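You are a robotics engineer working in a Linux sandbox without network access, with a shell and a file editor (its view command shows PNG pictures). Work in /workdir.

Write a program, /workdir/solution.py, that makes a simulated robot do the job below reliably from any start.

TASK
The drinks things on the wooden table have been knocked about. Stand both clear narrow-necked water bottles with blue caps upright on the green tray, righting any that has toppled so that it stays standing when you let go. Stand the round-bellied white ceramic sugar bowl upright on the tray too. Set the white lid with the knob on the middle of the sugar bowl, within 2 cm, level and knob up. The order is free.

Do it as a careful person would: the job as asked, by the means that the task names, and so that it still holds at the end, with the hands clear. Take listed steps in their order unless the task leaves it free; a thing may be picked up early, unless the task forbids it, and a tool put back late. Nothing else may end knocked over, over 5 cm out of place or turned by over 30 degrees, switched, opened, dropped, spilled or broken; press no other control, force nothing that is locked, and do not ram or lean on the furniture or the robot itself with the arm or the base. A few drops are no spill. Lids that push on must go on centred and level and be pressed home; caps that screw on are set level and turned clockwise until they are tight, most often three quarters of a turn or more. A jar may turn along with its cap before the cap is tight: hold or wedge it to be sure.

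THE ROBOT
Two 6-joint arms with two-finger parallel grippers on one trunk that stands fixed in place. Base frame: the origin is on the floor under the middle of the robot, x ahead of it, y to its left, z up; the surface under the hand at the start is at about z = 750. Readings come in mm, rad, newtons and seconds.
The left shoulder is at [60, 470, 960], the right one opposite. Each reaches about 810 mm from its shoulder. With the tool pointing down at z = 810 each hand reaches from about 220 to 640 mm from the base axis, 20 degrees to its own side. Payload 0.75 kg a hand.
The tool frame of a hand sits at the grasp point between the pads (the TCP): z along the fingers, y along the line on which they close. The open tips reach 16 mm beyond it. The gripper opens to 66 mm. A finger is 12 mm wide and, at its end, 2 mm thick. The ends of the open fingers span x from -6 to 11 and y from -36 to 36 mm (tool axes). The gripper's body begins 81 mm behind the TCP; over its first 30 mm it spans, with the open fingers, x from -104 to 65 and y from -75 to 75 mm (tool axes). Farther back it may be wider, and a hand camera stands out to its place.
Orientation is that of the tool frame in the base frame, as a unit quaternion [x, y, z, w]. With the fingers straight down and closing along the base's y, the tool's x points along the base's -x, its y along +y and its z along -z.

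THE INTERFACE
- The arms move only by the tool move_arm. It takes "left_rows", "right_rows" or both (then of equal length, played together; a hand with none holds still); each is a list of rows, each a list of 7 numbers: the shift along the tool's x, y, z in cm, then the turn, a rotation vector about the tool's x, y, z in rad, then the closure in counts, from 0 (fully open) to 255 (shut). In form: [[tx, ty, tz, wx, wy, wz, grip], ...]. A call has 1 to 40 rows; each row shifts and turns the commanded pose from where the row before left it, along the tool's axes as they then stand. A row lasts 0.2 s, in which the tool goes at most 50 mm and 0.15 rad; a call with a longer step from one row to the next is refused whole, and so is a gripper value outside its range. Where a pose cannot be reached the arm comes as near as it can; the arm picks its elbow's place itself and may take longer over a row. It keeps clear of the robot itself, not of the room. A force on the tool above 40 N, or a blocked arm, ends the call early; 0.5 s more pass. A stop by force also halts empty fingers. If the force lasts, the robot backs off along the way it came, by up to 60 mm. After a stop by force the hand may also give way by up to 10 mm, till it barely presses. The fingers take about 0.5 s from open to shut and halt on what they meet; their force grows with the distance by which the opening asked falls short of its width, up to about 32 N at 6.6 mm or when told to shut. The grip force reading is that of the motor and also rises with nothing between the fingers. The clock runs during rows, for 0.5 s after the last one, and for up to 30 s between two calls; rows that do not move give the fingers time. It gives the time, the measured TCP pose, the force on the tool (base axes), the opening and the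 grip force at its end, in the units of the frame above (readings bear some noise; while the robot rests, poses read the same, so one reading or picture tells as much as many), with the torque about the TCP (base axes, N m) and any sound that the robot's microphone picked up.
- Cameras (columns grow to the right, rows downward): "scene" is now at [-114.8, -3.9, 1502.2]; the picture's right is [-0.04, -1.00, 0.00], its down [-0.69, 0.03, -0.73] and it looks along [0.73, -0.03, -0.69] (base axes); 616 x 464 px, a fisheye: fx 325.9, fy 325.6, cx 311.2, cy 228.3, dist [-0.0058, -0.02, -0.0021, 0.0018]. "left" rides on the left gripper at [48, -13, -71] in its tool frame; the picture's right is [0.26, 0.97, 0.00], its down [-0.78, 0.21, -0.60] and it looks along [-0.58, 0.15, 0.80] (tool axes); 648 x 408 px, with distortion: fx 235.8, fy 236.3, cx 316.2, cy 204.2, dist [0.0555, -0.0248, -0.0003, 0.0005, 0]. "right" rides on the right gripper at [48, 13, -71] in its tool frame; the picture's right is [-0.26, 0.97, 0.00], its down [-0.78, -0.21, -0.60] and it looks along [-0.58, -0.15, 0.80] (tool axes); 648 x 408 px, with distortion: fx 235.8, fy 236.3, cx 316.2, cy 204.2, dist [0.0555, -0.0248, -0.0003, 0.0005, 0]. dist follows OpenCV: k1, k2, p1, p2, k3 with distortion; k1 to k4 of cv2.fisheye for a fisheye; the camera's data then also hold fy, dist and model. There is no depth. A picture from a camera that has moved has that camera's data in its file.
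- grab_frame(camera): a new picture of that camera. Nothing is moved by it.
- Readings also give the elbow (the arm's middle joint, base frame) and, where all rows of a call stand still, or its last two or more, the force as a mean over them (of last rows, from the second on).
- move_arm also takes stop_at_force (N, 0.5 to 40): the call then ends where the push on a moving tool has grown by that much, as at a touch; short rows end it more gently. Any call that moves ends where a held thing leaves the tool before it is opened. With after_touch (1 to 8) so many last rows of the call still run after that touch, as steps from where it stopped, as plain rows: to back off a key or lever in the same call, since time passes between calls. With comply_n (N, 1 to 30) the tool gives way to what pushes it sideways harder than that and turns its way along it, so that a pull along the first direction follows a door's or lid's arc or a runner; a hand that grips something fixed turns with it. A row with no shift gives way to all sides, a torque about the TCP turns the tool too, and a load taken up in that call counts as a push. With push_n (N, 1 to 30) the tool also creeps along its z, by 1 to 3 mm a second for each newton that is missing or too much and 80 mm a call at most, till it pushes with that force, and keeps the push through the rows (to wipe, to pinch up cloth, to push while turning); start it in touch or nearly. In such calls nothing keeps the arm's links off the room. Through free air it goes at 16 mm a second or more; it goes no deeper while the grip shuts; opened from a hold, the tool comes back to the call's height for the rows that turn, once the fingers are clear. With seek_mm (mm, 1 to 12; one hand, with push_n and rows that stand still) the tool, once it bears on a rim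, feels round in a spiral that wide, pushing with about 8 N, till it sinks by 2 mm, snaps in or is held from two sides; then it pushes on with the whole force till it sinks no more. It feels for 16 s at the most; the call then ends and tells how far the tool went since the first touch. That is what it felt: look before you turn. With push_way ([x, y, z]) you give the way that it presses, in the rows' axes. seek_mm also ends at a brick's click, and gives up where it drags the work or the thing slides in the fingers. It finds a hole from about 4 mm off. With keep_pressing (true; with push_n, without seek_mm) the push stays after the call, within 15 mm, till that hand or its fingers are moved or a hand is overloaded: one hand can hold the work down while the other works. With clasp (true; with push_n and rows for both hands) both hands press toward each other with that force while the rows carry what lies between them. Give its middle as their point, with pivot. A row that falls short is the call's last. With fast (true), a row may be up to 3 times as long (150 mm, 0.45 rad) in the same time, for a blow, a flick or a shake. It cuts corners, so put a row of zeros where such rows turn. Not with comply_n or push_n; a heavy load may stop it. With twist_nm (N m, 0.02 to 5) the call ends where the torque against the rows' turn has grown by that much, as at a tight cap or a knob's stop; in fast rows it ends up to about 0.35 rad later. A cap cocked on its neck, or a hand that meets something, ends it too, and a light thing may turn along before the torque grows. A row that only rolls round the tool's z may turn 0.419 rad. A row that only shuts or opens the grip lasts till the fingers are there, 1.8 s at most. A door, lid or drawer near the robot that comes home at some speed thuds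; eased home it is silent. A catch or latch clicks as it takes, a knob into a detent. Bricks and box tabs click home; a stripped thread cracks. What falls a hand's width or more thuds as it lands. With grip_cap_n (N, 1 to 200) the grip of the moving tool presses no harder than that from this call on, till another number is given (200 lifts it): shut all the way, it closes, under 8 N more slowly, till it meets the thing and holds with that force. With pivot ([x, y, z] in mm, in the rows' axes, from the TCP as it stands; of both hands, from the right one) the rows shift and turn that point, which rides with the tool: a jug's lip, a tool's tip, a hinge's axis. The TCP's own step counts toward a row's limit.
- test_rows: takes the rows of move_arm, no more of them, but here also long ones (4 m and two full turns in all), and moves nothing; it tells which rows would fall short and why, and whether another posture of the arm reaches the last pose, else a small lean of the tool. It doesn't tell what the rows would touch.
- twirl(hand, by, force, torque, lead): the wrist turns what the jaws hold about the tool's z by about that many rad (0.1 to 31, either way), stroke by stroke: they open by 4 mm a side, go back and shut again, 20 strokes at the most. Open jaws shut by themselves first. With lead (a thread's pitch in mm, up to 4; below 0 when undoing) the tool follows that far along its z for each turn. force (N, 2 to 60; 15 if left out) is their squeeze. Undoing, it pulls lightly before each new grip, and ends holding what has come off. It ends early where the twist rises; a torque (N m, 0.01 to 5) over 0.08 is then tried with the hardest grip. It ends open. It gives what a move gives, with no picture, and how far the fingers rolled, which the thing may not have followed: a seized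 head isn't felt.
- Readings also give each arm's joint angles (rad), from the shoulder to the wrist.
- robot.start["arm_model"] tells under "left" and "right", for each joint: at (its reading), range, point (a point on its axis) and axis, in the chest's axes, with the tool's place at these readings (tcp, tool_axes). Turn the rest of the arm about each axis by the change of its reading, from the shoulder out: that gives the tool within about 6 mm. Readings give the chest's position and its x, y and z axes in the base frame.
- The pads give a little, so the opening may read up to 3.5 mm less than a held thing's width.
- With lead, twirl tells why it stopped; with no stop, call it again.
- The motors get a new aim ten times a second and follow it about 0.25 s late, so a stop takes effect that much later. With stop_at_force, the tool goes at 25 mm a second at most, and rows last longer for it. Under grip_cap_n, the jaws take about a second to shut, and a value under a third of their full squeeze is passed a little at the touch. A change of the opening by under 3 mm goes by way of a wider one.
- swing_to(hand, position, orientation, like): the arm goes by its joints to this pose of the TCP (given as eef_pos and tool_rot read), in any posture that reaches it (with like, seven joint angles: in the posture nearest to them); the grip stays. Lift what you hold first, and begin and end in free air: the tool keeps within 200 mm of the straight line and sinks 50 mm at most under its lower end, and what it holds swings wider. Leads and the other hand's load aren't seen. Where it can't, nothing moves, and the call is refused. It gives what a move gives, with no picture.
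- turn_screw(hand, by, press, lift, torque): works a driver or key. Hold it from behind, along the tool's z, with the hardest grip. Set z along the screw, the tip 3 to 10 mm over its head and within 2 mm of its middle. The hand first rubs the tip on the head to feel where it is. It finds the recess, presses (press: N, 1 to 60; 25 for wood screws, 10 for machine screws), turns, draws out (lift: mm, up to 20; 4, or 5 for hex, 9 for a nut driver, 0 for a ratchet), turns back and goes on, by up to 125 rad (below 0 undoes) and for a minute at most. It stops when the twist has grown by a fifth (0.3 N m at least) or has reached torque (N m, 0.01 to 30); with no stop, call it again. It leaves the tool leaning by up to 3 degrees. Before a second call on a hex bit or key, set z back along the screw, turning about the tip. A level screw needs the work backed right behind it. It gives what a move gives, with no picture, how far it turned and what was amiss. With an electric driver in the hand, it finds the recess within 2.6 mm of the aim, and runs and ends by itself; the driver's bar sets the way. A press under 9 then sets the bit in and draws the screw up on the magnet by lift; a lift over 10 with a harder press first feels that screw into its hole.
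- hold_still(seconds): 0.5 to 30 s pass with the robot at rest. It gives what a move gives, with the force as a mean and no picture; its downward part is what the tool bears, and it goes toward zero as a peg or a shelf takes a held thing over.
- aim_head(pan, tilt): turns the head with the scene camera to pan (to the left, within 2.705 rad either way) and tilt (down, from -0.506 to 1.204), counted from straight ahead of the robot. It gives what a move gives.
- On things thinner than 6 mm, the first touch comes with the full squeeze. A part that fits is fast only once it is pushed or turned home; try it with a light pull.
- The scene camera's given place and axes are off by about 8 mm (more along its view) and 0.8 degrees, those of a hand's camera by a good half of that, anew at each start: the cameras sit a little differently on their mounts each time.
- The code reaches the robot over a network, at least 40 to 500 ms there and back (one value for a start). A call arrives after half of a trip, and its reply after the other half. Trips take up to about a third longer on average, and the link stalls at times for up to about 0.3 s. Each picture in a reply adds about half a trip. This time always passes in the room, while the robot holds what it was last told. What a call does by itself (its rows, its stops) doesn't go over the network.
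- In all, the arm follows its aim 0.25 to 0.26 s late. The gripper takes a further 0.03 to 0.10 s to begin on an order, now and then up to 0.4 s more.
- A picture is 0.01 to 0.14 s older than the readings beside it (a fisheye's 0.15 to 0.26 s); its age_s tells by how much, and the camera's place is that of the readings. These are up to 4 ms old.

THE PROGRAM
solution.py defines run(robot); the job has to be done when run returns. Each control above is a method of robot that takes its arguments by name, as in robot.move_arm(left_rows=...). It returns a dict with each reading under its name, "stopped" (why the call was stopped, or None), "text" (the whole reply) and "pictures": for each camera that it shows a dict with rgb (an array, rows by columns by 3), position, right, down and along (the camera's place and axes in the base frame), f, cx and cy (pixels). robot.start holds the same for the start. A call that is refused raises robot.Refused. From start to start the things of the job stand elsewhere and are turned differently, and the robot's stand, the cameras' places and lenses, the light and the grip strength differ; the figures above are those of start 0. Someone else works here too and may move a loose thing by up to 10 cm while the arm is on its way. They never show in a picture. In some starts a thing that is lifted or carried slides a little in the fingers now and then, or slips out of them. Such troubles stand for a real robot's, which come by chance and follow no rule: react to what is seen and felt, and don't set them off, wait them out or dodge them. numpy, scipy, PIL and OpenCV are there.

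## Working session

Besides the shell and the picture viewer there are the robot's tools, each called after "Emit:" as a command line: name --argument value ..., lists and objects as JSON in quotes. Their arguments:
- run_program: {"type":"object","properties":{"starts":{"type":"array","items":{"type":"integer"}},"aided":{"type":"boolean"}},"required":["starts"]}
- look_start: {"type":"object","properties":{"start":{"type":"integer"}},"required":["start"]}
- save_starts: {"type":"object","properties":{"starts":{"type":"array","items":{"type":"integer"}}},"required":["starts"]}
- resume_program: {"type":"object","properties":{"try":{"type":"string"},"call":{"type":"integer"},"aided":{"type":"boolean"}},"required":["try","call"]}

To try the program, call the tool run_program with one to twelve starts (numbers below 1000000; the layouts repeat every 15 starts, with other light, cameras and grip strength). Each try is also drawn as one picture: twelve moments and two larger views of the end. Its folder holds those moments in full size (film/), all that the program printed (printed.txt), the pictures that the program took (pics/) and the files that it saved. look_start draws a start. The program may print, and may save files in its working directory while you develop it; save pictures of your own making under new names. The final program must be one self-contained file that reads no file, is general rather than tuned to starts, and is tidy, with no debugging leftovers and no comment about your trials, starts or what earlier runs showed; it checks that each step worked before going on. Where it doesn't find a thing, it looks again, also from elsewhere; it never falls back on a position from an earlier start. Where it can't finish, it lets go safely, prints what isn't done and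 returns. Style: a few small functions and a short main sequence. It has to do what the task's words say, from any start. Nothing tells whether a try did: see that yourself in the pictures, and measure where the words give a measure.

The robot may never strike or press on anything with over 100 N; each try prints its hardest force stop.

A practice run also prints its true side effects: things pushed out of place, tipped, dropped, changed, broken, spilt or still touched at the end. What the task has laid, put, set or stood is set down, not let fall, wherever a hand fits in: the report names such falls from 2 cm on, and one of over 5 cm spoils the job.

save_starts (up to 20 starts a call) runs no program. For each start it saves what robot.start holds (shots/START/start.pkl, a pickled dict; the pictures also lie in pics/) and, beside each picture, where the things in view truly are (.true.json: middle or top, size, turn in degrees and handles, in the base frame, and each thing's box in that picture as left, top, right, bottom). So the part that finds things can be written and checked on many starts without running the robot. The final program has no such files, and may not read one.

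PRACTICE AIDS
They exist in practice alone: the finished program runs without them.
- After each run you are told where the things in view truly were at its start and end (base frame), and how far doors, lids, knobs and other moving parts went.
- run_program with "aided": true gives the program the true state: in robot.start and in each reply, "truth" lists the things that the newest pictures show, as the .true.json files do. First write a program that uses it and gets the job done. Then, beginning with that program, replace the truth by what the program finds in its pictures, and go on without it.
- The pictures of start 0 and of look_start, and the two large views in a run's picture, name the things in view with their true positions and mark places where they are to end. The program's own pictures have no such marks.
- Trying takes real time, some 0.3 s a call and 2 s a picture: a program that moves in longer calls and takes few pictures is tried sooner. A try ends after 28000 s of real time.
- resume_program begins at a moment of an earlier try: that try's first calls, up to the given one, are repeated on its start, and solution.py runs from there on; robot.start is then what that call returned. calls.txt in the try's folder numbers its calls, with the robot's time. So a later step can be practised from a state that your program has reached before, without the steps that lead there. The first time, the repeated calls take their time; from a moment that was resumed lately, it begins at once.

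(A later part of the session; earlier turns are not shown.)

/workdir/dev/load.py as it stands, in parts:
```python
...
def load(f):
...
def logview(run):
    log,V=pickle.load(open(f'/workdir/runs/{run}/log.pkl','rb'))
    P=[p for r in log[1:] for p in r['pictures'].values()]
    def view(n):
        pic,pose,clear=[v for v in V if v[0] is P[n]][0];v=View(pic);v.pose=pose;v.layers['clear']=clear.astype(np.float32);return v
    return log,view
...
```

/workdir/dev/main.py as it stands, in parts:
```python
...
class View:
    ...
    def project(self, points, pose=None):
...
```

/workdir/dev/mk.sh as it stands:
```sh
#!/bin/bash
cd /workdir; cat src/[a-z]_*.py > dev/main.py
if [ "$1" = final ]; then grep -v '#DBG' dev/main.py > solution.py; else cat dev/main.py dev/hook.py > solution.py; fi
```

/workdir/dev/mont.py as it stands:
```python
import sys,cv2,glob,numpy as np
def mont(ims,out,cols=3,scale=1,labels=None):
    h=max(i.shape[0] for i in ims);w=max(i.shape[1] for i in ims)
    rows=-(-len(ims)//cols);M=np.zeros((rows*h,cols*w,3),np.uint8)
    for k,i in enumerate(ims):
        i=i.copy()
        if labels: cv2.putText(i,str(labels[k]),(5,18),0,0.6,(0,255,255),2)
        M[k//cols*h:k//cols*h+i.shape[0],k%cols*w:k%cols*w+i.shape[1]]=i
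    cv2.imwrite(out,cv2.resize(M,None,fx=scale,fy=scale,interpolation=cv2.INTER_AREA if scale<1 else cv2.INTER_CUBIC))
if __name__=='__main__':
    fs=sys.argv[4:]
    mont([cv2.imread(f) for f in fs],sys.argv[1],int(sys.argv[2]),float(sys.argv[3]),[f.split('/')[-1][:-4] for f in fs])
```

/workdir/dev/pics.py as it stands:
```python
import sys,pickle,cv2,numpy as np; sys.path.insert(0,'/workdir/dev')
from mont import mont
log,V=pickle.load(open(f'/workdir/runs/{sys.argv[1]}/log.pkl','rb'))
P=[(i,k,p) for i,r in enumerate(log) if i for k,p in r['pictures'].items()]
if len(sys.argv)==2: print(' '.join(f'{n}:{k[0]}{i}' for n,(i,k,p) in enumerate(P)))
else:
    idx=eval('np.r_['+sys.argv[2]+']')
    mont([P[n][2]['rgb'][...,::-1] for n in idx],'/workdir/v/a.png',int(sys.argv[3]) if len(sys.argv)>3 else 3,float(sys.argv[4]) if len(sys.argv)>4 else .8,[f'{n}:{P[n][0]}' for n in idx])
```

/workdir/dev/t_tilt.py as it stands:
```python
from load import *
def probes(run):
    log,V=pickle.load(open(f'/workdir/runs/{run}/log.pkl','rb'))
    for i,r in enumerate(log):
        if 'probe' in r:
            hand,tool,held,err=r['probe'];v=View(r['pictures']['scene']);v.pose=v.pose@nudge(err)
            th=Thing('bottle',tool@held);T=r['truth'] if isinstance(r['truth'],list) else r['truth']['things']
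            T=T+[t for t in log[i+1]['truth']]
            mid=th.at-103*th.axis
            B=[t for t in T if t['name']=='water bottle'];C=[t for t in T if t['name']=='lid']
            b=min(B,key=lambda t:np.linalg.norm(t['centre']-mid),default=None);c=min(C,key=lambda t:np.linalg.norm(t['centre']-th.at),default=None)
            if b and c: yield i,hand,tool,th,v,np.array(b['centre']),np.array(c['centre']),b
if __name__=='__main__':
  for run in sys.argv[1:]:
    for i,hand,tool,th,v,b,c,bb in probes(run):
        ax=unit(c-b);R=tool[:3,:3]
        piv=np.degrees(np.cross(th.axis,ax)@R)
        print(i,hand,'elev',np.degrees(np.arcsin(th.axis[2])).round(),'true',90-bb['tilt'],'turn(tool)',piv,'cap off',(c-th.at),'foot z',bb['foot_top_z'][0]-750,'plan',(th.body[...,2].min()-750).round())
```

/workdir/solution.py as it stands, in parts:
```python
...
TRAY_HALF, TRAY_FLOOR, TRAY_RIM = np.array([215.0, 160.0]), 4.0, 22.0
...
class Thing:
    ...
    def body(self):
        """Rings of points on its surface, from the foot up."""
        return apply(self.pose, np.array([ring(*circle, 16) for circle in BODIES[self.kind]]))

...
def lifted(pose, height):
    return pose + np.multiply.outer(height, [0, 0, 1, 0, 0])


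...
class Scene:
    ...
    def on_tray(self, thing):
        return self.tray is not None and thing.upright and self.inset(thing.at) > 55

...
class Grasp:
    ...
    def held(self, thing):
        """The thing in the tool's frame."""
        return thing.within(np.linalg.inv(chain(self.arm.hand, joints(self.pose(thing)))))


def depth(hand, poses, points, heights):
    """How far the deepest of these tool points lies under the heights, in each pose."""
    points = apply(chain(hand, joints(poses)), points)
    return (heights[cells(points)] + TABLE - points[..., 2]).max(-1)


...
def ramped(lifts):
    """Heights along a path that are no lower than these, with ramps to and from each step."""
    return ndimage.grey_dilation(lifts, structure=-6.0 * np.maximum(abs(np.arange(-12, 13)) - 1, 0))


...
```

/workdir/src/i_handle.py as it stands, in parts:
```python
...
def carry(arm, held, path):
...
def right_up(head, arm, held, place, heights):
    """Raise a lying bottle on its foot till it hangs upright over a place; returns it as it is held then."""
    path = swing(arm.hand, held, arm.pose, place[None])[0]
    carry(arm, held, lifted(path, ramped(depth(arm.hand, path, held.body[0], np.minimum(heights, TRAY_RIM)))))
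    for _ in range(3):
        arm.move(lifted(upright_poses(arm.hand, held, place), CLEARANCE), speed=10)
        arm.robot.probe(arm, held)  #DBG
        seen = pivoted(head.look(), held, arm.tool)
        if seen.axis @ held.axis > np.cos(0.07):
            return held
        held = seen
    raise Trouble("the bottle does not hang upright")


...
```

Emit:
run_program --starts '[2,4,5]' --aided true

```text
start 2: the program ran to its end; ended at 732 s after 374 calls; force stops 0; side effects: none; picture: runs/010_start2/film.png
truly, at the start (base frame, mm): water bottle middle [340.0, -100.0, 782.0], turned 1.0 degrees; canteen tray top [656.0, 150.0, 754.0], turned 97.0 degrees; water bottle middle [284.0, -326.0, 856.0], turned 179.0 degrees; sugar bowl middle [353.0, 312.0, 782.0], turned 93.0 degrees; sugar bowl lid middle [351.0, 48.0, 768.0], turned -90.0 degrees; lid middle [284.0, -326.0, 960.0], turned 179.0 degrees; lid middle [343.0, -203.0, 782.0], turned 1.0 degrees; paper cup middle [270.0, 490.0, 805.0], turned -110.0 degrees; cup lid middle [478.0, -240.0, 765.0], turned -68.0 degrees; cup lid middle [478.0, -240.0, 759.0], turned 75.0 degrees; cup lid middle [481.0, -302.0, 782.0], turned -161.0 degrees; cup lid middle [478.0, -335.0, 759.0], turned 123.0 degrees
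truly, at the end (base frame, mm): water bottle middle [666.0, 154.0, 860.0], turned 112.0 degrees; canteen tray top [656.0, 150.0, 754.0], turned 97.0 degrees; water bottle middle [715.0, 294.0, 860.0], turned -101.0 degrees; sugar bowl middle [581.0, 264.0, 786.0], turned 95.0 degrees; sugar bowl lid middle [582.0, 264.0, 830.0], turned -58.0 degrees; small basket lid middle [500.0, 696.0, 1036.0], turned -88.0 degrees; paper cup middle [270.0, 490.0, 805.0], turned -110.0 degrees; small lidded basket middle [500.0, 696.0, 992.0], turned -88.0 degrees; medium basket lid middle [500.0, 688.0, 948.0], turned -94.0 degrees; paper cup middle [250.0, 650.0, 805.0], turned -90.0 degrees; medium lidded basket middle [500.0, 688.0, 898.0], turned -94.0 degrees; near box clip middle [624.0, 552.0, 911.0], turned to -0.0 degrees (shut 0.0, open 100.0); large basket lid middle [500.0, 680.0, 849.0], turned -87.0 degrees; cup lid middle [478.0, -535.0, 765.0], turned -110.0 degrees; cup lid middle [478.0, -535.0, 759.0], turned -83.0 degrees; cup lid middle [481.0, -302.0, 782.0], turned -161.0 degrees
truly, parts that move: near box clip turns from 0 (shut) to 100 (open) degrees: -0 at the start, -0 to -0 on the way, -0 at the end
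moves|['bowll', 'lidl', 'bottr', 'bottl', 'bottr', 'bottl']

start 4: the program ran to its end; ended at 722 s after 352 calls; force stops 0; side effects: none; picture: runs/010_start4/film.png
truly, at the start (base frame, mm): water bottle middle [340.0, 0.0, 782.0], turned 1.0 degrees; canteen tray top [576.0, 266.0, 754.0], turned -88.0 degrees; water bottle middle [235.0, -287.0, 856.0], turned 144.0 degrees; sugar bowl middle [316.0, 372.0, 782.0], turned -84.0 degrees; sugar bowl lid middle [351.0, 148.0, 768.0], turned -90.0 degrees; lid middle [343.0, -103.0, 782.0], turned 1.0 degrees; cup lid middle [478.0, -140.0, 765.0], turned -68.0 degrees; cup lid middle [478.0, -140.0, 759.0], turned 75.0 degrees; cup lid middle [481.0, -202.0, 782.0], turned -161.0 degrees; paper cup middle [270.0, 590.0, 805.0], turned -110.0 degrees; near box clip middle [624.0, 652.0, 911.0], turned to -0.0 degrees (shut 0.0, open 100.0); small basket lid middle [500.0, 796.0, 1036.0], turned -88.0 degrees; cup lid middle [478.0, -235.0, 759.0], turned 123.0 degrees; cup lid middle [567.0, -166.0, 771.0], turned -166.0 degrees; cup lid middle [609.0, -83.0, 765.0], turned -143.0 degrees; small lidded basket middle [500.0, 796.0, 992.0], turned -88.0 degrees
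truly, at the end (base frame, mm): water bottle middle [660.0, 400.0, 860.0], turned 115.0 degrees; canteen tray top [576.0, 266.0, 754.0], turned -88.0 degrees; water bottle middle [511.0, 245.0, 860.0], turned -164.0 degrees; sugar bowl middle [517.0, 386.0, 786.0], turned -75.0 degrees; sugar bowl lid middle [517.0, 386.0, 830.0], turned -54.0 degrees; lid middle [511.0, 245.0, 964.0], turned -164.0 degrees; paper cup middle [270.0, 590.0, 805.0], turned -110.0 degrees; small basket lid middle [500.0, 796.0, 1036.0], turned -88.0 degrees; lid middle [660.0, 400.0, 964.0], turned 115.0 degrees; cup lid middle [478.0, -435.0, 765.0], turned -110.0 degrees; small lidded basket middle [500.0, 796.0, 992.0], turned -88.0 degrees; cup lid middle [507.0, -528.0, 782.0], turned -75.0 degrees; cup lid middle [478.0, -435.0, 759.0], turned -83.0 degrees; cup lid middle [478.0, -551.0, 759.0], turned -41.0 degrees; medium basket lid middle [500.0, 788.0, 948.0], turned -94.0 degrees; cup lid middle [560.0, -460.0, 801.0], turned -154.0 degrees
truly, parts that move: near box clip turns from 0 (shut) to 100 (open) degrees: -0 at the start, -0 to -0 on the way, -0 at the end
moves|['bowll', 'lidl', 'bottr', 'bottl', 'bottr', 'bottl']

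start 5: the program ran to its end; ended at 667 s after 356 calls; force stops 0; side effects: none; picture: runs/010_start5/film.png
truly, at the start (base frame, mm): water bottle middle [340.0, -100.0, 782.0], turned 1.0 degrees; canteen tray top [608.0, 179.0, 754.0], turned -86.0 degrees; water bottle middle [331.0, -347.0, 856.0], turned -164.0 degrees; sugar bowl middle [276.0, 264.0, 782.0], turned -23.0 degrees; sugar bowl lid middle [351.0, 48.0, 768.0], turned -90.0 degrees; lid middle [343.0, -203.0, 782.0], turned 1.0 degrees; lid middle [331.0, -347.0, 960.0], turned -165.0 degrees; cup lid middle [478.0, -240.0, 765.0], turned -68.0 degrees; cup lid middle [478.0, -240.0, 759.0], turned 75.0 degrees; paper cup middle [270.0, 490.0, 805.0], turned -110.0 degrees; cup lid middle [481.0, -302.0, 782.0], turned -161.0 degrees; cup lid middle [567.0, -266.0, 771.0], turned -166.0 degrees; cup lid middle [609.0, -183.0, 765.0], turned -143.0 degrees; cup lid middle [478.0, -335.0, 759.0], turned 123.0 degrees; cup lid middle [609.0, -183.0, 759.0], turned 141.0 degrees; near box clip middle [624.0, 552.0, 911.0], turned to -0.0 degrees (shut 0.0, open 100.0)
truly, at the end (base frame, mm): water bottle middle [640.0, 205.0, 860.0], turned 108.0 degrees; canteen tray top [608.0, 179.0, 754.0], turned -86.0 degrees; water bottle middle [691.0, 333.0, 860.0], turned -78.0 degrees; sugar bowl middle [534.0, 294.0, 786.0], turned -7.0 degrees; sugar bowl lid middle [534.0, 294.0, 830.0], turned -61.0 degrees; small basket lid middle [500.0, 696.0, 1036.0], turned -88.0 degrees; paper cup middle [270.0, 490.0, 805.0], turned -110.0 degrees; small lidded basket middle [500.0, 696.0, 992.0], turned -88.0 degrees; medium basket lid middle [500.0, 688.0, 948.0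], turned -94.0 degrees; paper cup middle [250.0, 650.0, 805.0], turned -90.0 degrees; medium lidded basket middle [500.0, 688.0, 898.0], turned -94.0 degrees; near box clip middle [624.0, 552.0, 911.0], turned to -0.0 degrees (shut 0.0, open 100.0); large basket lid middle [500.0, 680.0, 849.0], turned -87.0 degrees; cup lid middle [478.0, -535.0, 765.0], turned -110.0 degrees; cup lid middle [478.0, -535.0, 759.0], turned -83.0 degrees; cup lid middle [481.0, -302.0, 782.0], turned -161.0 degrees
truly, parts that move: near box clip turns from 0 (shut) to 100 (open) degrees: -0 at the start, -0 to -0 on the way, -0 at the end
moves|['bowll', 'lidl', 'bottr', 'bottl', 'bottr', 'bottl']
```

```bash
cd /workdir; for r in 010_start2 010_start4 010_start5; do echo $r; python3 dev/t_tilt.py $r; grep "pivot\|tray\b\|  tray\|lid in\|calib" runs/$r/out.txt | cut -c1-150; done
```

```text
010_start2
275 right elev 1.0 true 0 turn(tool) [-0.3  0.9  1.6] cap off [ 1.8 -6.2 -1.8] foot z -13.0 plan -3.0
278 right elev 10.0 true 9 turn(tool) [-0.2  1.   1. ] cap off [ 4.3 -6.7 -0.9] foot z -14.0 plan -5.0
281 right elev 26.0 true 25 turn(tool) [-0.2  0.6  1. ] cap off [ 6.6 -6.9  0.3] foot z -13.0 plan -5.0
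284 right elev 44.0 true 44 turn(tool) [-0.1  0.1  0.6] cap off [ 8.5 -6.6  2.2] foot z -10.0 plan -6.0
287 right elev 66.0 true 66 turn(tool) [-0.1  0.2  0.5] cap off [ 7.4 -3.1  1.2] foot z -7.0 plan -5.0
291 right elev 89.0 true 88 turn(tool) [-0.1  0.2  0.8] cap off [ 6.  -0.4  2.8] foot z 10.0 plan 9.0
calib [[-1.1, 0.5, 0.2, 3.9, 0.9, 1.2], [1.8, 0.2, 0.1, -2.3, -1.9, 2.5]] [99, 100, 97, 99, 98, 96, 98]
survey tray[651, 155, 750]0.87 bowl[348, 314, 750]0.94 lid[349, 51, 750]0.94 bottle[286, -324, 959]0.96 bottle[343, -201, 782]0.56
  tray [0.1 1.  0. ] 0.79 0.7968544466278538
survey tray[651, 156, 750]0.85 bowl[579, 272, 750]0.86 lid[349, 51, 750]0.94 bottle[286, -323, 959]0.96 bottle[343, -201, 782]0.55
  lid in hand [-0.4  0.2  0. ] [-0.4  0.8 57. ] 0.81 bowl [572.9 268.3 750.1] 0.83
survey tray[651, 156, 750]0.85 bowl[583, 271, 750]0.79 lid[583, 271, 808]0.00 bottle[286, -324, 960]0.97 bottle[343, -201, 782]0.57
  tray [-0.7 -1.   0. ] 0.67 0.6638147152386481
survey tray[651, 156, 750]0.85 bowl[583, 271, 750]0.78 lid[583, 271, 808]0.00 bottle[295, 100, 960]0.91 bottle[343, -200, 782]0.56
  tray [-0.  -0.2  0. ] 0.82 0.8082903951133402
survey tray[652, 156, 750]0.80 bowl[582, 271, 750]0.82 lid[582, 271, 808]0.00 bottle[713, 302, 959]0.96 bottle[343, -201, 782]0.55
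  pivot -3 87.0 74.0
  tray [-0.4 -0.7  0. ] 0.68 0.6647488996825708
survey tray[651, 156, 750]0.81 bowl[583, 271, 750]0.81 lid[583, 271, 808]0.00 bottle[712, 302, 960]0.97 bottle[284, 83, 960]0.95
  tray [0.6 0.1 0. ] 0.75 0.7565339472236385
survey tray[652, 156, 750]0.76 bowl[583, 271, 750]0.82 lid[583, 271, 808]0.00 bottle[712, 302, 959]0.96 bottle[664, 161, 960]0.94
010_start4
256 right elev 8.0 true 8 turn(tool) [-0.4 -0.7  0.8] cap off [ 2.9 -5.1  2. ] foot z -13.0 plan -2.0
259 right elev 18.0 true 18 turn(tool) [-0.  -0.1  0.1] cap off [ 4.2 -5.   2.9] foot z -14.0 plan -4.0
262 right elev 33.0 true 33 turn(tool) [-0.  -0.5  0. ] cap off [ 4.4 -6.   2.7] foot z -13.0 plan -3.0
265 right elev 49.0 true 51 turn(tool) [ 0.3 -0.7 -0.7] cap off [ 5.4 -6.2  2.7] foot z -10.0 plan -3.0
268 right elev 69.0 true 72 turn(tool) [ 0.8 -3.8 -1.7] cap off [ 4.9 -5.6  2.7] foot z -5.0 plan -3.0
272 right elev 89.0 true 88 turn(tool) [ 1.  -0.9 -2.2] cap off [ 7.2 -5.3  2.5] foot z 7.0 plan 5.0
calib [[1.0, -0.1, 1.0, -1.5, 0.5, 3.6], [0.6, 0.3, 0.1, 0.3, -0.9, 2.8]] [95, 100, 92, 97, 94, 97, 93]
survey tray[570, 271, 750]0.72 bowl[312, 371, 750]0.92 lid[348, 150, 750]0.94 bottle[342, -100, 782]0.93 bottle[235, -283, 959]0.92
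  tray [-0.2  0.5  0. ] 0.70 0.7037925862498066
survey tray[570, 271, 750]0.71 bowl[512, 390, 750]0.94 lid[348, 150, 750]0.93 bottle[342, -100, 782]0.93 bottle[235, -283, 959]0.92
  lid in hand [ 0.8 -0.3  1.2] [-1.6  0.9 57. ] 0.88 bowl [507.  389.  751.6] 0.83
survey tray[570, 271, 750]0.73 bowl[516, 391, 750]0.85 lid[516, 391, 808]0.00 bottle[342, -100, 782]0.93 bottle[235, -283, 959]0.92
  tray [-0.  -4.1  0. ] 0.61 0.6079842427845492
survey tray[570, 271, 750]0.68 bowl[516, 391, 750]0.86 lid[516, 391, 808]0.00 bottle[342, -100, 782]0.94 bottle[287, 172, 959]0.93
  tray [ 0.6 -0.2  0. ] 0.69 0.6774615939677131
survey tray[570, 271, 750]0.69 bowl[516, 391, 750]0.84 lid[516, 391, 808]0.00 bottle[342, -100, 782]0.94 bottle[509, 248, 959]0.84
  pivot 2 48.0 43.0
  tray [-0.1 -4.1  0. ] 0.60 0.6059620908748387
survey tray[570, 271, 750]0.63 bowl[516, 391, 750]0.85 lid[516, 391, 808]0.00 bottle[326, 146, 959]0.92 bottle[509, 248, 959]0.85
  tray [0.2 0.1 0. ] 0.67 0.6509481091307109
survey tray[570, 271, 750]0.66 bowl[516, 391, 750]0.85 lid[516, 391, 808]0.00 bottle[655, 404, 959]0.93 bottle[509, 248, 959]0.84
010_start5
263 right elev 1.0 true -7 turn(tool) [ 0.1  8.2 -0.1] cap off [10.8  1.8 -4.5] foot z -21.0 plan -7.0
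266 right elev 9.0 true 8 turn(tool) [ 0.1  1.5 -0.5] cap off [10.8  2.  -3. ] foot z -14.0 plan -1.0
269 right elev 24.0 true 24 turn(tool) [ 0.2  1.3 -1. ] cap off [11.6  4.7 -1.5] foot z -13.0 plan -1.0
272 right elev 44.0 true 44 turn(tool) [ 0.3  1.7 -1.5] cap off [13.2  3.2 -0.8] foot z -11.0 plan -2.0
275 right elev 66.0 true 64 turn(tool) [ 0.3  5.5 -1.3] cap off [12.2  5.4  0.5] foot z -9.0 plan -6.0
279 right elev 89.0 true 84 turn(tool) [ 0.2  5.3 -1. ] cap off [9.4 6.2 1.8] foot z 6.0 plan 7.0
calib [[-0.1, -0.5, 1.1, -2.4, -1.4, 2.0], [0.8, -0.7, 1.0, -2.3, 1.2, 3.4]] [94, 100, 94, 99, 99, 95, 95]
survey tray[602, 171, 750]0.84 bowl[273, 259, 750]0.85 lid[346, 43, 750]0.91 bottle[321, -350, 960]0.95 bottle[335, -207, 782]0.75
  tray [0.3 1.  0. ] 0.78 0.7699732667332193
survey tray[602, 170, 750]0.82 bowl[530, 289, 750]0.88 lid[346, 43, 750]0.90 bottle[321, -350, 960]0.94 bottle[335, -207, 782]0.73
  lid in hand [-0.4  0.3  0.1] [-1.7  1.2 57. ] 0.8 bowl [524.7 288.7 752.4] 0.91
survey tray[602, 171, 750]0.83 bowl[535, 288, 750]0.87 lid[535, 288, 808]0.00 bottle[321, -350, 960]0.92 bottle[335, -207, 782]0.74
  tray [ 0.6 -1.4  0. ] 0.73 0.7275749260856761
survey tray[602, 171, 750]0.80 bowl[536, 288, 750]0.86 lid[536, 288, 808]0.00 bottle[304, 88, 960]0.93 bottle[335, -207, 782]0.73
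  tray [0.1 0.2 0. ] 0.80 0.7858236974207008
survey tray[602, 171, 750]0.77 bowl[535, 288, 750]0.86 lid[535, 288, 808]0.00 bottle[689, 324, 959]0.92 bottle[335, -207, 782]0.73
  pivot 0 56.0 56.0
  tray [-0.1 -2.2  0. ] 0.63 0.6285117418602512
survey tray[602, 171, 750]0.74 bowl[536, 288, 750]0.84 lid[536, 288, 808]0.00 bottle[292, 62, 959]0.97 bottle[689, 324, 959]0.93
  tray [0.2 0.3 0. ] 0.73 0.7233198407107958
survey tray[602, 171, 750]0.72 bowl[535, 288, 750]0.86 lid[535, 288, 808]0.00 bottle[637, 198, 959]0.96 bottle[689, 324, 959]0.92
```

View /workdir/runs/010_start2/film.png

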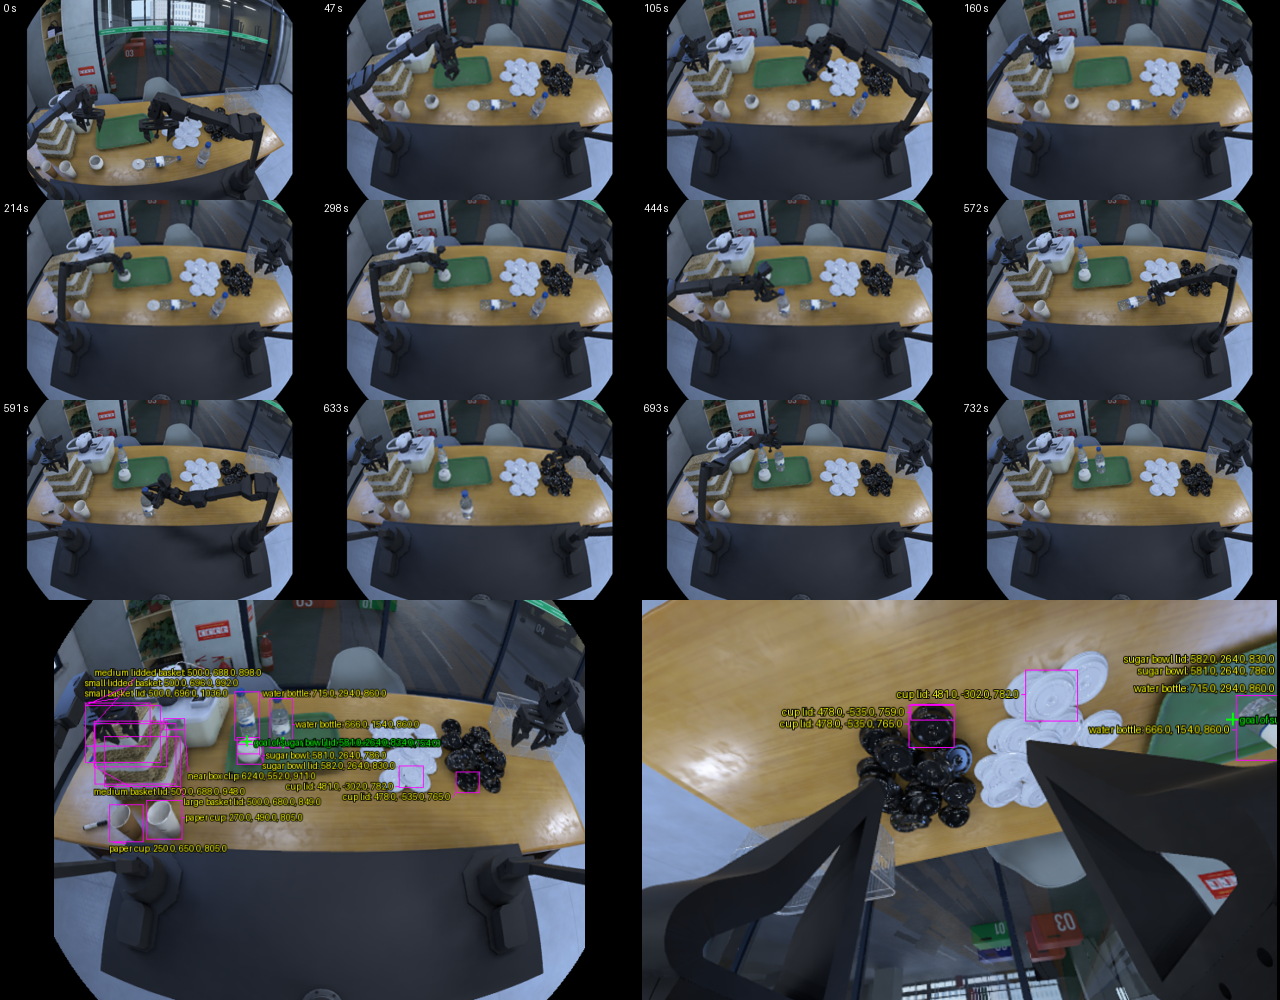

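```bash
cd /workdir; python3 - <<'EOF'
import sys; sys.path.insert(0,'dev'); from sub import *
sub('i_handle.py','np.cos(0.07)','np.cos(0.1)')
sub('i_handle.py','''    carry(arm, held, lifted(path, ramped(depth(arm.hand, path, held.body[0], np.minimum(heights, TRAY_RIM)))))
''','''    lifts = depth(arm.hand, path, held.body[0], np.minimum(heights, TRAY_RIM))
    carry(arm, held, lifted(path, ramped(lifts) + 4))
''')
EOF
dev/mk.sh; cat >> solution.py <<'EOF'

SPOIL = [np.array(s) for s in [(6,0,0),(0,10,0),(-10,0,0),(0,-15,0),(15,0,0),(-20,0,0),(0,20,0),(0,0,0)]]
_undone = undone
def undone(scene):
    if not scene.on_tray(scene.bowl): return [scene.bowl]
    return [scene.lid] if SPOIL and scene.lid else []
ROUNDS = 11
EOF
```

```text
(no output)
```

Emit:
run_program --starts '[6,7]' --aided true

```text
start 6: the program ran to its end; ended at 515 s after 221 calls; force stops 0; side effects: none; picture: runs/011_start6/film.png
truly, at the start (base frame, mm): water bottle middle [340.0, -50.0, 782.0], turned 1.0 degrees; canteen tray top [648.0, 127.0, 754.0], turned -2.0 degrees; water bottle middle [230.0, -199.0, 856.0], turned 146.0 degrees; sugar bowl middle [382.0, 380.0, 782.0], turned 61.0 degrees; sugar bowl lid middle [351.0, 98.0, 768.0], turned -90.0 degrees; lid middle [230.0, -199.0, 960.0], turned 146.0 degrees; lid middle [343.0, -153.0, 782.0], turned 1.0 degrees; cup lid middle [478.0, -190.0, 765.0], turned -68.0 degrees; cup lid middle [478.0, -190.0, 759.0], turned 75.0 degrees; cup lid middle [481.0, -252.0, 782.0], turned -161.0 degrees; cup lid middle [609.0, -133.0, 765.0], turned -143.0 degrees; cup lid middle [609.0, -133.0, 759.0], turned 141.0 degrees; cup lid middle [567.0, -216.0, 771.0], turned -166.0 degrees; cup lid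 middle [478.0, -285.0, 759.0], turned 123.0 degrees; paper cup middle [270.0, 540.0, 805.0], turned -110.0 degrees; cup lid middle [582.0, -274.0, 799.0], turned -157.0 degrees
truly, at the end (base frame, mm): water bottle middle [340.0, -50.0, 782.0], turned 1.0 degrees; canteen tray top [648.0, 127.0, 754.0], turned -2.0 degrees; water bottle middle [230.0, -199.0, 856.0], turned 146.0 degrees; sugar bowl middle [527.0, 198.0, 786.0], turned 45.0 degrees; sugar bowl lid middle [531.0, 197.0, 835.0], turned -72.0 degrees; lid middle [230.0, -199.0, 960.0], turned 146.0 degrees; paper cup middle [270.0, 540.0, 805.0], turned -110.0 degrees; small basket lid middle [500.0, 746.0, 1036.0], turned -88.0 degrees; small lidded basket middle [500.0, 746.0, 992.0], turned -88.0 degrees; medium basket lid middle [500.0, 738.0, 948.0], turned -94.0 degrees; cup lid middle [478.0, -485.0, 765.0], turned -110.0 degrees; cup lid middle [478.0, -485.0, 759.0], turned -83.0 degrees; paper cup middle [250.0, 700.0, 805.0], turned -90.0 degrees; cup lid middle [507.0, -578.0, 782.0], turned -75.0 degrees; medium lidded basket middle [500.0, 738.0, 898.0], turned -94.0 degrees; cup lid middle [560.0, -510.0, 801.0], turned -154.0 degrees
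truly, parts that move: near box clip turns from 0 (shut) to 100 (open) degrees: -0 at the start, -0 to -0 on the way, -0 at the end
moves|['bowll', 'lidl', 'lidl', 'lidl', 'lidl', 'lidl', 'lidl', 'lidl']|Trying again: the lid is not where it was|Trying again: the lid is not where it was|Trying again: the lid is not where it was|Trying again: the lid is not where it was|Trying again: the lid is not where it was|Trying again: the lid is not where it was|Not done: the lid at [528. 198. 808.] is not in its place

start 7: the program ran to its end; ended at 668 s after 252 calls; force stops 0; side effects: none; picture: runs/011_start7/film.png
truly, at the start (base frame, mm): water bottle middle [390.0, -50.0, 782.0], turned 1.0 degrees; canteen tray top [674.0, 204.0, 754.0], turned 90.0 degrees; water bottle middle [270.0, -234.0, 856.0], turned 84.0 degrees; sugar bowl middle [320.0, 309.0, 782.0], turned 112.0 degrees; sugar bowl lid middle [401.0, 98.0, 768.0], turned -90.0 degrees; lid middle [270.0, -234.0, 960.0], turned 84.0 degrees; lid middle [393.0, -153.0, 782.0], turned 1.0 degrees; cup lid middle [528.0, -190.0, 765.0], turned -68.0 degrees; paper cup middle [320.0, 540.0, 805.0], turned -110.0 degrees; cup lid middle [528.0, -190.0, 759.0], turned 75.0 degrees; cup lid middle [531.0, -252.0, 782.0], turned -161.0 degrees; cup lid middle [528.0, -285.0, 759.0], turned 123.0 degrees; cup lid middle [617.0, -216.0, 771.0], turned -166.0 degrees; cup lid middle [659.0, -133.0, 765.0], turned -143.0 degrees; cup lid middle [659.0, -133.0, 759.0], turned 141.0 degrees; cup lid middle [632.0, -274.0, 799.0], turned -157.0 degrees
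truly, at the end (base frame, mm): water bottle middle [390.0, -50.0, 782.0], turned 1.0 degrees; canteen tray top [674.0, 204.0, 754.0], turned 90.0 degrees; water bottle middle [270.0, -234.0, 856.0], turned 84.0 degrees; sugar bowl middle [599.0, 331.0, 786.0], turned 126.0 degrees; sugar bowl lid middle [604.0, 331.0, 836.0], turned -58.0 degrees; lid middle [270.0, -234.0, 960.0], turned 84.0 degrees; paper cup middle [320.0, 540.0, 805.0], turned -110.0 degrees; small basket lid middle [550.0, 746.0, 1036.0], turned -88.0 degrees; small lidded basket middle [550.0, 746.0, 992.0], turned -88.0 degrees; paper cup middle [300.0, 700.0, 805.0], turned -90.0 degrees; medium basket lid middle [550.0, 738.0, 948.0], turned -94.0 degrees; cup lid middle [528.0, -485.0, 765.0], turned -110.0 degrees; cup lid middle [528.0, -485.0, 759.0], turned -83.0 degrees; cup lid middle [557.0, -578.0, 782.0], turned -75.0 degrees; medium lidded basket middle [550.0, 738.0, 898.0], turned -94.0 degrees; cup lid middle [528.0, -601.0, 759.0], turned -41.0 degrees
truly, parts that move: near box clip turns from 0 (shut) to 100 (open) degrees: -0 at the start, -0 to -0 on the way, -0 at the end
moves|['bowll', 'lidl', 'bowlr', 'bowlr', 'bowlr', 'bowlr', 'bowlr', 'bowlr']|Trying again: the bowl is not where it was|Trying again: the bowl is not where it was|Trying again: the bowl is not where it was|STOP right [  0.3 416.3 964.3   0.9  -0.3] 289.0 rt: out of reach|STOP right [  0.3 416.  965.5   0.9  -0.3] 289.0 rt: out of reach|Trying again: the bowl is not where it was|Trying again: the bowl is not where it was|Trying again: the bowl is not where it was|Not done: the bowl at [ 502. -282.  750.] is not in its place
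```

```bash
cd /workdir; grep -v "carry" runs/011_start6/out.txt | cut -c1-170 | sed -n 8,30p; grep "survey\|lid in\|down" runs/011_start7/out.txt | cut -c1-170; python3 dev/pics.py 011_start6;  python3 dev/pics.py 011_start7
python3 - <<'EOF'
import pickle
for run in ('011_start6','011_start7'):
    log,V=pickle.load(open(f'/workdir/runs/{run}/log.pkl','rb'))
    print([t for t in log[-1].get('truth',[]) if 'sugar' in t['name']])
EOF
```

```text
  path: lift 22.0 unreachable 0 n 19
  tray [0.3 1.3 0. ] 0.71 0.6937980054861441
    down [ 0.8 -0.4 -0.7  1.9  6.5 10. ] [ 1.4  2.7 10. ]
    released [ 0.3  0.1 -0.9]
survey tray[644, 126, 750]0.75 bowl[528, 198, 750]0.84 lid[348, 97, 750]0.95 bottle[226, -199, 959]0.98 bottle[340, -154, 782]0.65
move lid left pitch 0.49 side 0 to [528. 198. 808.]
  see lid [-0.1  4.4 -0.4] 0.99 err [ 0.5 -0.5 -1.2]
  see lid [0.3 0.2 0.2] 0.98 err [ 0.6  0.9 -0.5]
  see lid [-0.7  0.3  0.1] 0.87 err [-0.2  0.  -0.5]
  gripped 18.6 err [0.2 1.3 0. ]
  path: lift 22.0 unreachable 0 n 13
  lid in hand [-0.5  0.2  0.7] [-0.8  1.2 57. ] 0.81 bowl [524.3 197.9 754.3] 0.82
    down [ 1.3  2.7  6.3 10.3 13.7] [-0.3  4.6 13.7]
    released [ 1.3 -0.2  0.2]
survey tray[644, 126, 750]0.74 bowl[528, 198, 750]0.68 lid[528, 198, 808]0.00 bottle[226, -199, 959]0.98 bottle[340, -154, 782]0.66
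move lid left pitch 0.49 side 0 to [528. 198. 808.]
  see lid None err [ 0.3 -0.4 -1. ]
Trying again: the lid is not where it was
survey tray[644, 126, 750]0.75 bowl[528, 198, 750]0.69 lid[528, 198, 808]0.00 bottle[226, -199, 959]0.98 bottle[340, -154, 782]0.63
move lid left pitch 0.3 side 0 to [528. 198. 808.]
  see lid None err [ 0.4 -0.3 -1.5]
Trying again: the lid is not where it was
survey tray[644, 125, 750]0.73 bowl[528, 198, 750]0.68 lid[528, 198, 808]0.00 bottle[226, -199, 959]0.98 bottle[340, -154, 782]0.66
survey tray[667, 205, 750]0.75 bowl[315, 306, 750]0.91 lid[397, 97, 750]0.87 bottle[267, -232, 959]0.97 bottle[389, -152, 782]0.87
    down [-1.5  0.3  1.5 -1.   2.9  6.3 10.8] [ 1.2  2.3 10.8]
survey tray[667, 205, 750]0.74 bowl[597, 330, 750]0.85 lid[397, 97, 750]0.87 bottle[267, -232, 959]0.97 bottle[389, -152, 782]0.84
  lid in hand [ 1.6 -0.6  2. ] [-1.9  1.3 57. ] 0.91 bowl [593.  329.2 751.9] 0.84
    down [-1.2  2.   5.3  9.7] [1.1 4.3 9.7]
survey tray[667, 205, 750]0.75 bowl[502, -283, 750]0.65 lid[672, -135, 750]0.65 bottle[267, -232, 959]0.97 bottle[389, -152, 782]0.83
survey tray[667, 205, 750]0.76 bowl[503, -282, 750]0.66 lid[672, -135, 750]0.65 bottle[267, -232, 959]0.97 bottle[389, -152, 782]0.82
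survey tray[666, 205, 750]0.74 bowl[503, -283, 750]0.63 lid[673, -134, 750]0.66 bottle[267, -232, 959]0.98 bottle[389, -152, 782]0.83
survey tray[667, 205, 750]0.74 bowl[502, -283, 750]0.63 lid[672, -135, 750]0.66 bottle[267, -232, 959]0.98 bottle[389, -152, 782]0.81
survey tray[666, 205, 750]0.74 bowl[502, -282, 750]0.66 lid[672, -135, 750]0.65 bottle[267, -232, 959]0.97 bottle[389, -152, 782]0.82
survey tray[667, 205, 750]0.74 bowl[503, -284, 750]0.63 lid[672, -135, 750]0.63 bottle[267, -232, 959]0.98 bottle[389, -152, 782]0.84
survey tray[667, 205, 750]0.74 bowl[502, -282, 750]0.66 lid[672, -135, 750]0.64 bottle[267, -232, 959]0.98 bottle[389, -152, 782]0.81
0:s7 1:l10 2:l14 3:l20 4:r26 5:r30 6:r36 7:s41 8:l50 9:l53 10:l57 11:s66 12:l76 13:l81 14:s87 15:l94 16:l98 17:l102 18:l112 19:l125 20:l130 21:s136 22:l142 23:s148 24:l162 25:s168 26:l174 27:s180 28:l189 29:s194 30:l202 31:s208 32:l216 33:s221
0:s7 1:l10 2:l14 3:l20 4:r26 5:r30 6:r36 7:s41 8:l49 9:l52 10:l57 11:s68 12:l79 13:l84 14:s90 15:l96 16:l99 17:l103 18:l114 19:l122 20:l127 21:s132 22:r135 23:r144 24:s149 25:r152 26:r167 27:s172 28:r175 29:r185 30:s190 31:r193 32:r203 33:s208 34:r211 35:r224 36:s230 37:r233 38:r242 39:s247 40:r250
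[{'name': 'sugar bowl', 'centre': [527.0, 198.0, 786.0], 'size': [89.0, 89.0, 65.0], 'yaw': 45.0, 'tilt': 0, 'foot_top_z': [754.0, 819.0]}, {'name': 'sugar bowl lid', 'centre': [531.0, 197.0, 835.0], 'size': [78.0, 78.0, 36.0], 'yaw': -72.0, 'tilt': 15, 'foot_top_z': [803.0, 866.0], 'handles': [[527.0, 198.0, 848.0]]}]
[{'name': 'sugar bowl', 'centre': [599.0, 331.0, 786.0], 'size': [89.0, 89.0, 65.0], 'yaw': 126.0, 'tilt': 0, 'foot_top_z': [754.0, 819.0]}, {'name': 'sugar bowl lid', 'centre': [604.0, 331.0, 836.0], 'size': [78.0, 78.0, 36.0], 'yaw': -58.0, 'tilt': 15, 'foot_top_z': [804.0, 867.0], 'handles': [[600.0, 331.0, 849.0]]}]
```

```bash
cd /workdir; python3 dev/pics.py 011_start6 18,19,20,22 2 1.0; cp v/a.png v/b.png; python3 - <<'EOF'
import sys,pickle,cv2,numpy as np; sys.path.insert(0,'/workdir/dev')
from load import *
ims=[]
for run,ns in (('011_start6',(14,21)),('011_start7',(14,21)),('010_start2',(14,21)),('010_start5',(14,21))):
    log,view=logview(run)
    for n in ns:
        v=view(n); b=[t for t in log[-1]['truth'] if t['name']=='sugar bowl'] or [t for r in log for t in r.get('truth',[]) if t['name']=='sugar bowl']
        c=v.project(np.array(b[-1]['centre'])).round().astype(int)
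        ims.append(cv2.resize(v.picture['rgb'][c[1]-28:c[1]+22,c[0]-25:c[0]+25,::-1],None,fx=6,fy=6,interpolation=cv2.INTER_CUBIC))
mont(ims,'v/a.png',4,1)
EOF
```

```text
(no output)
```

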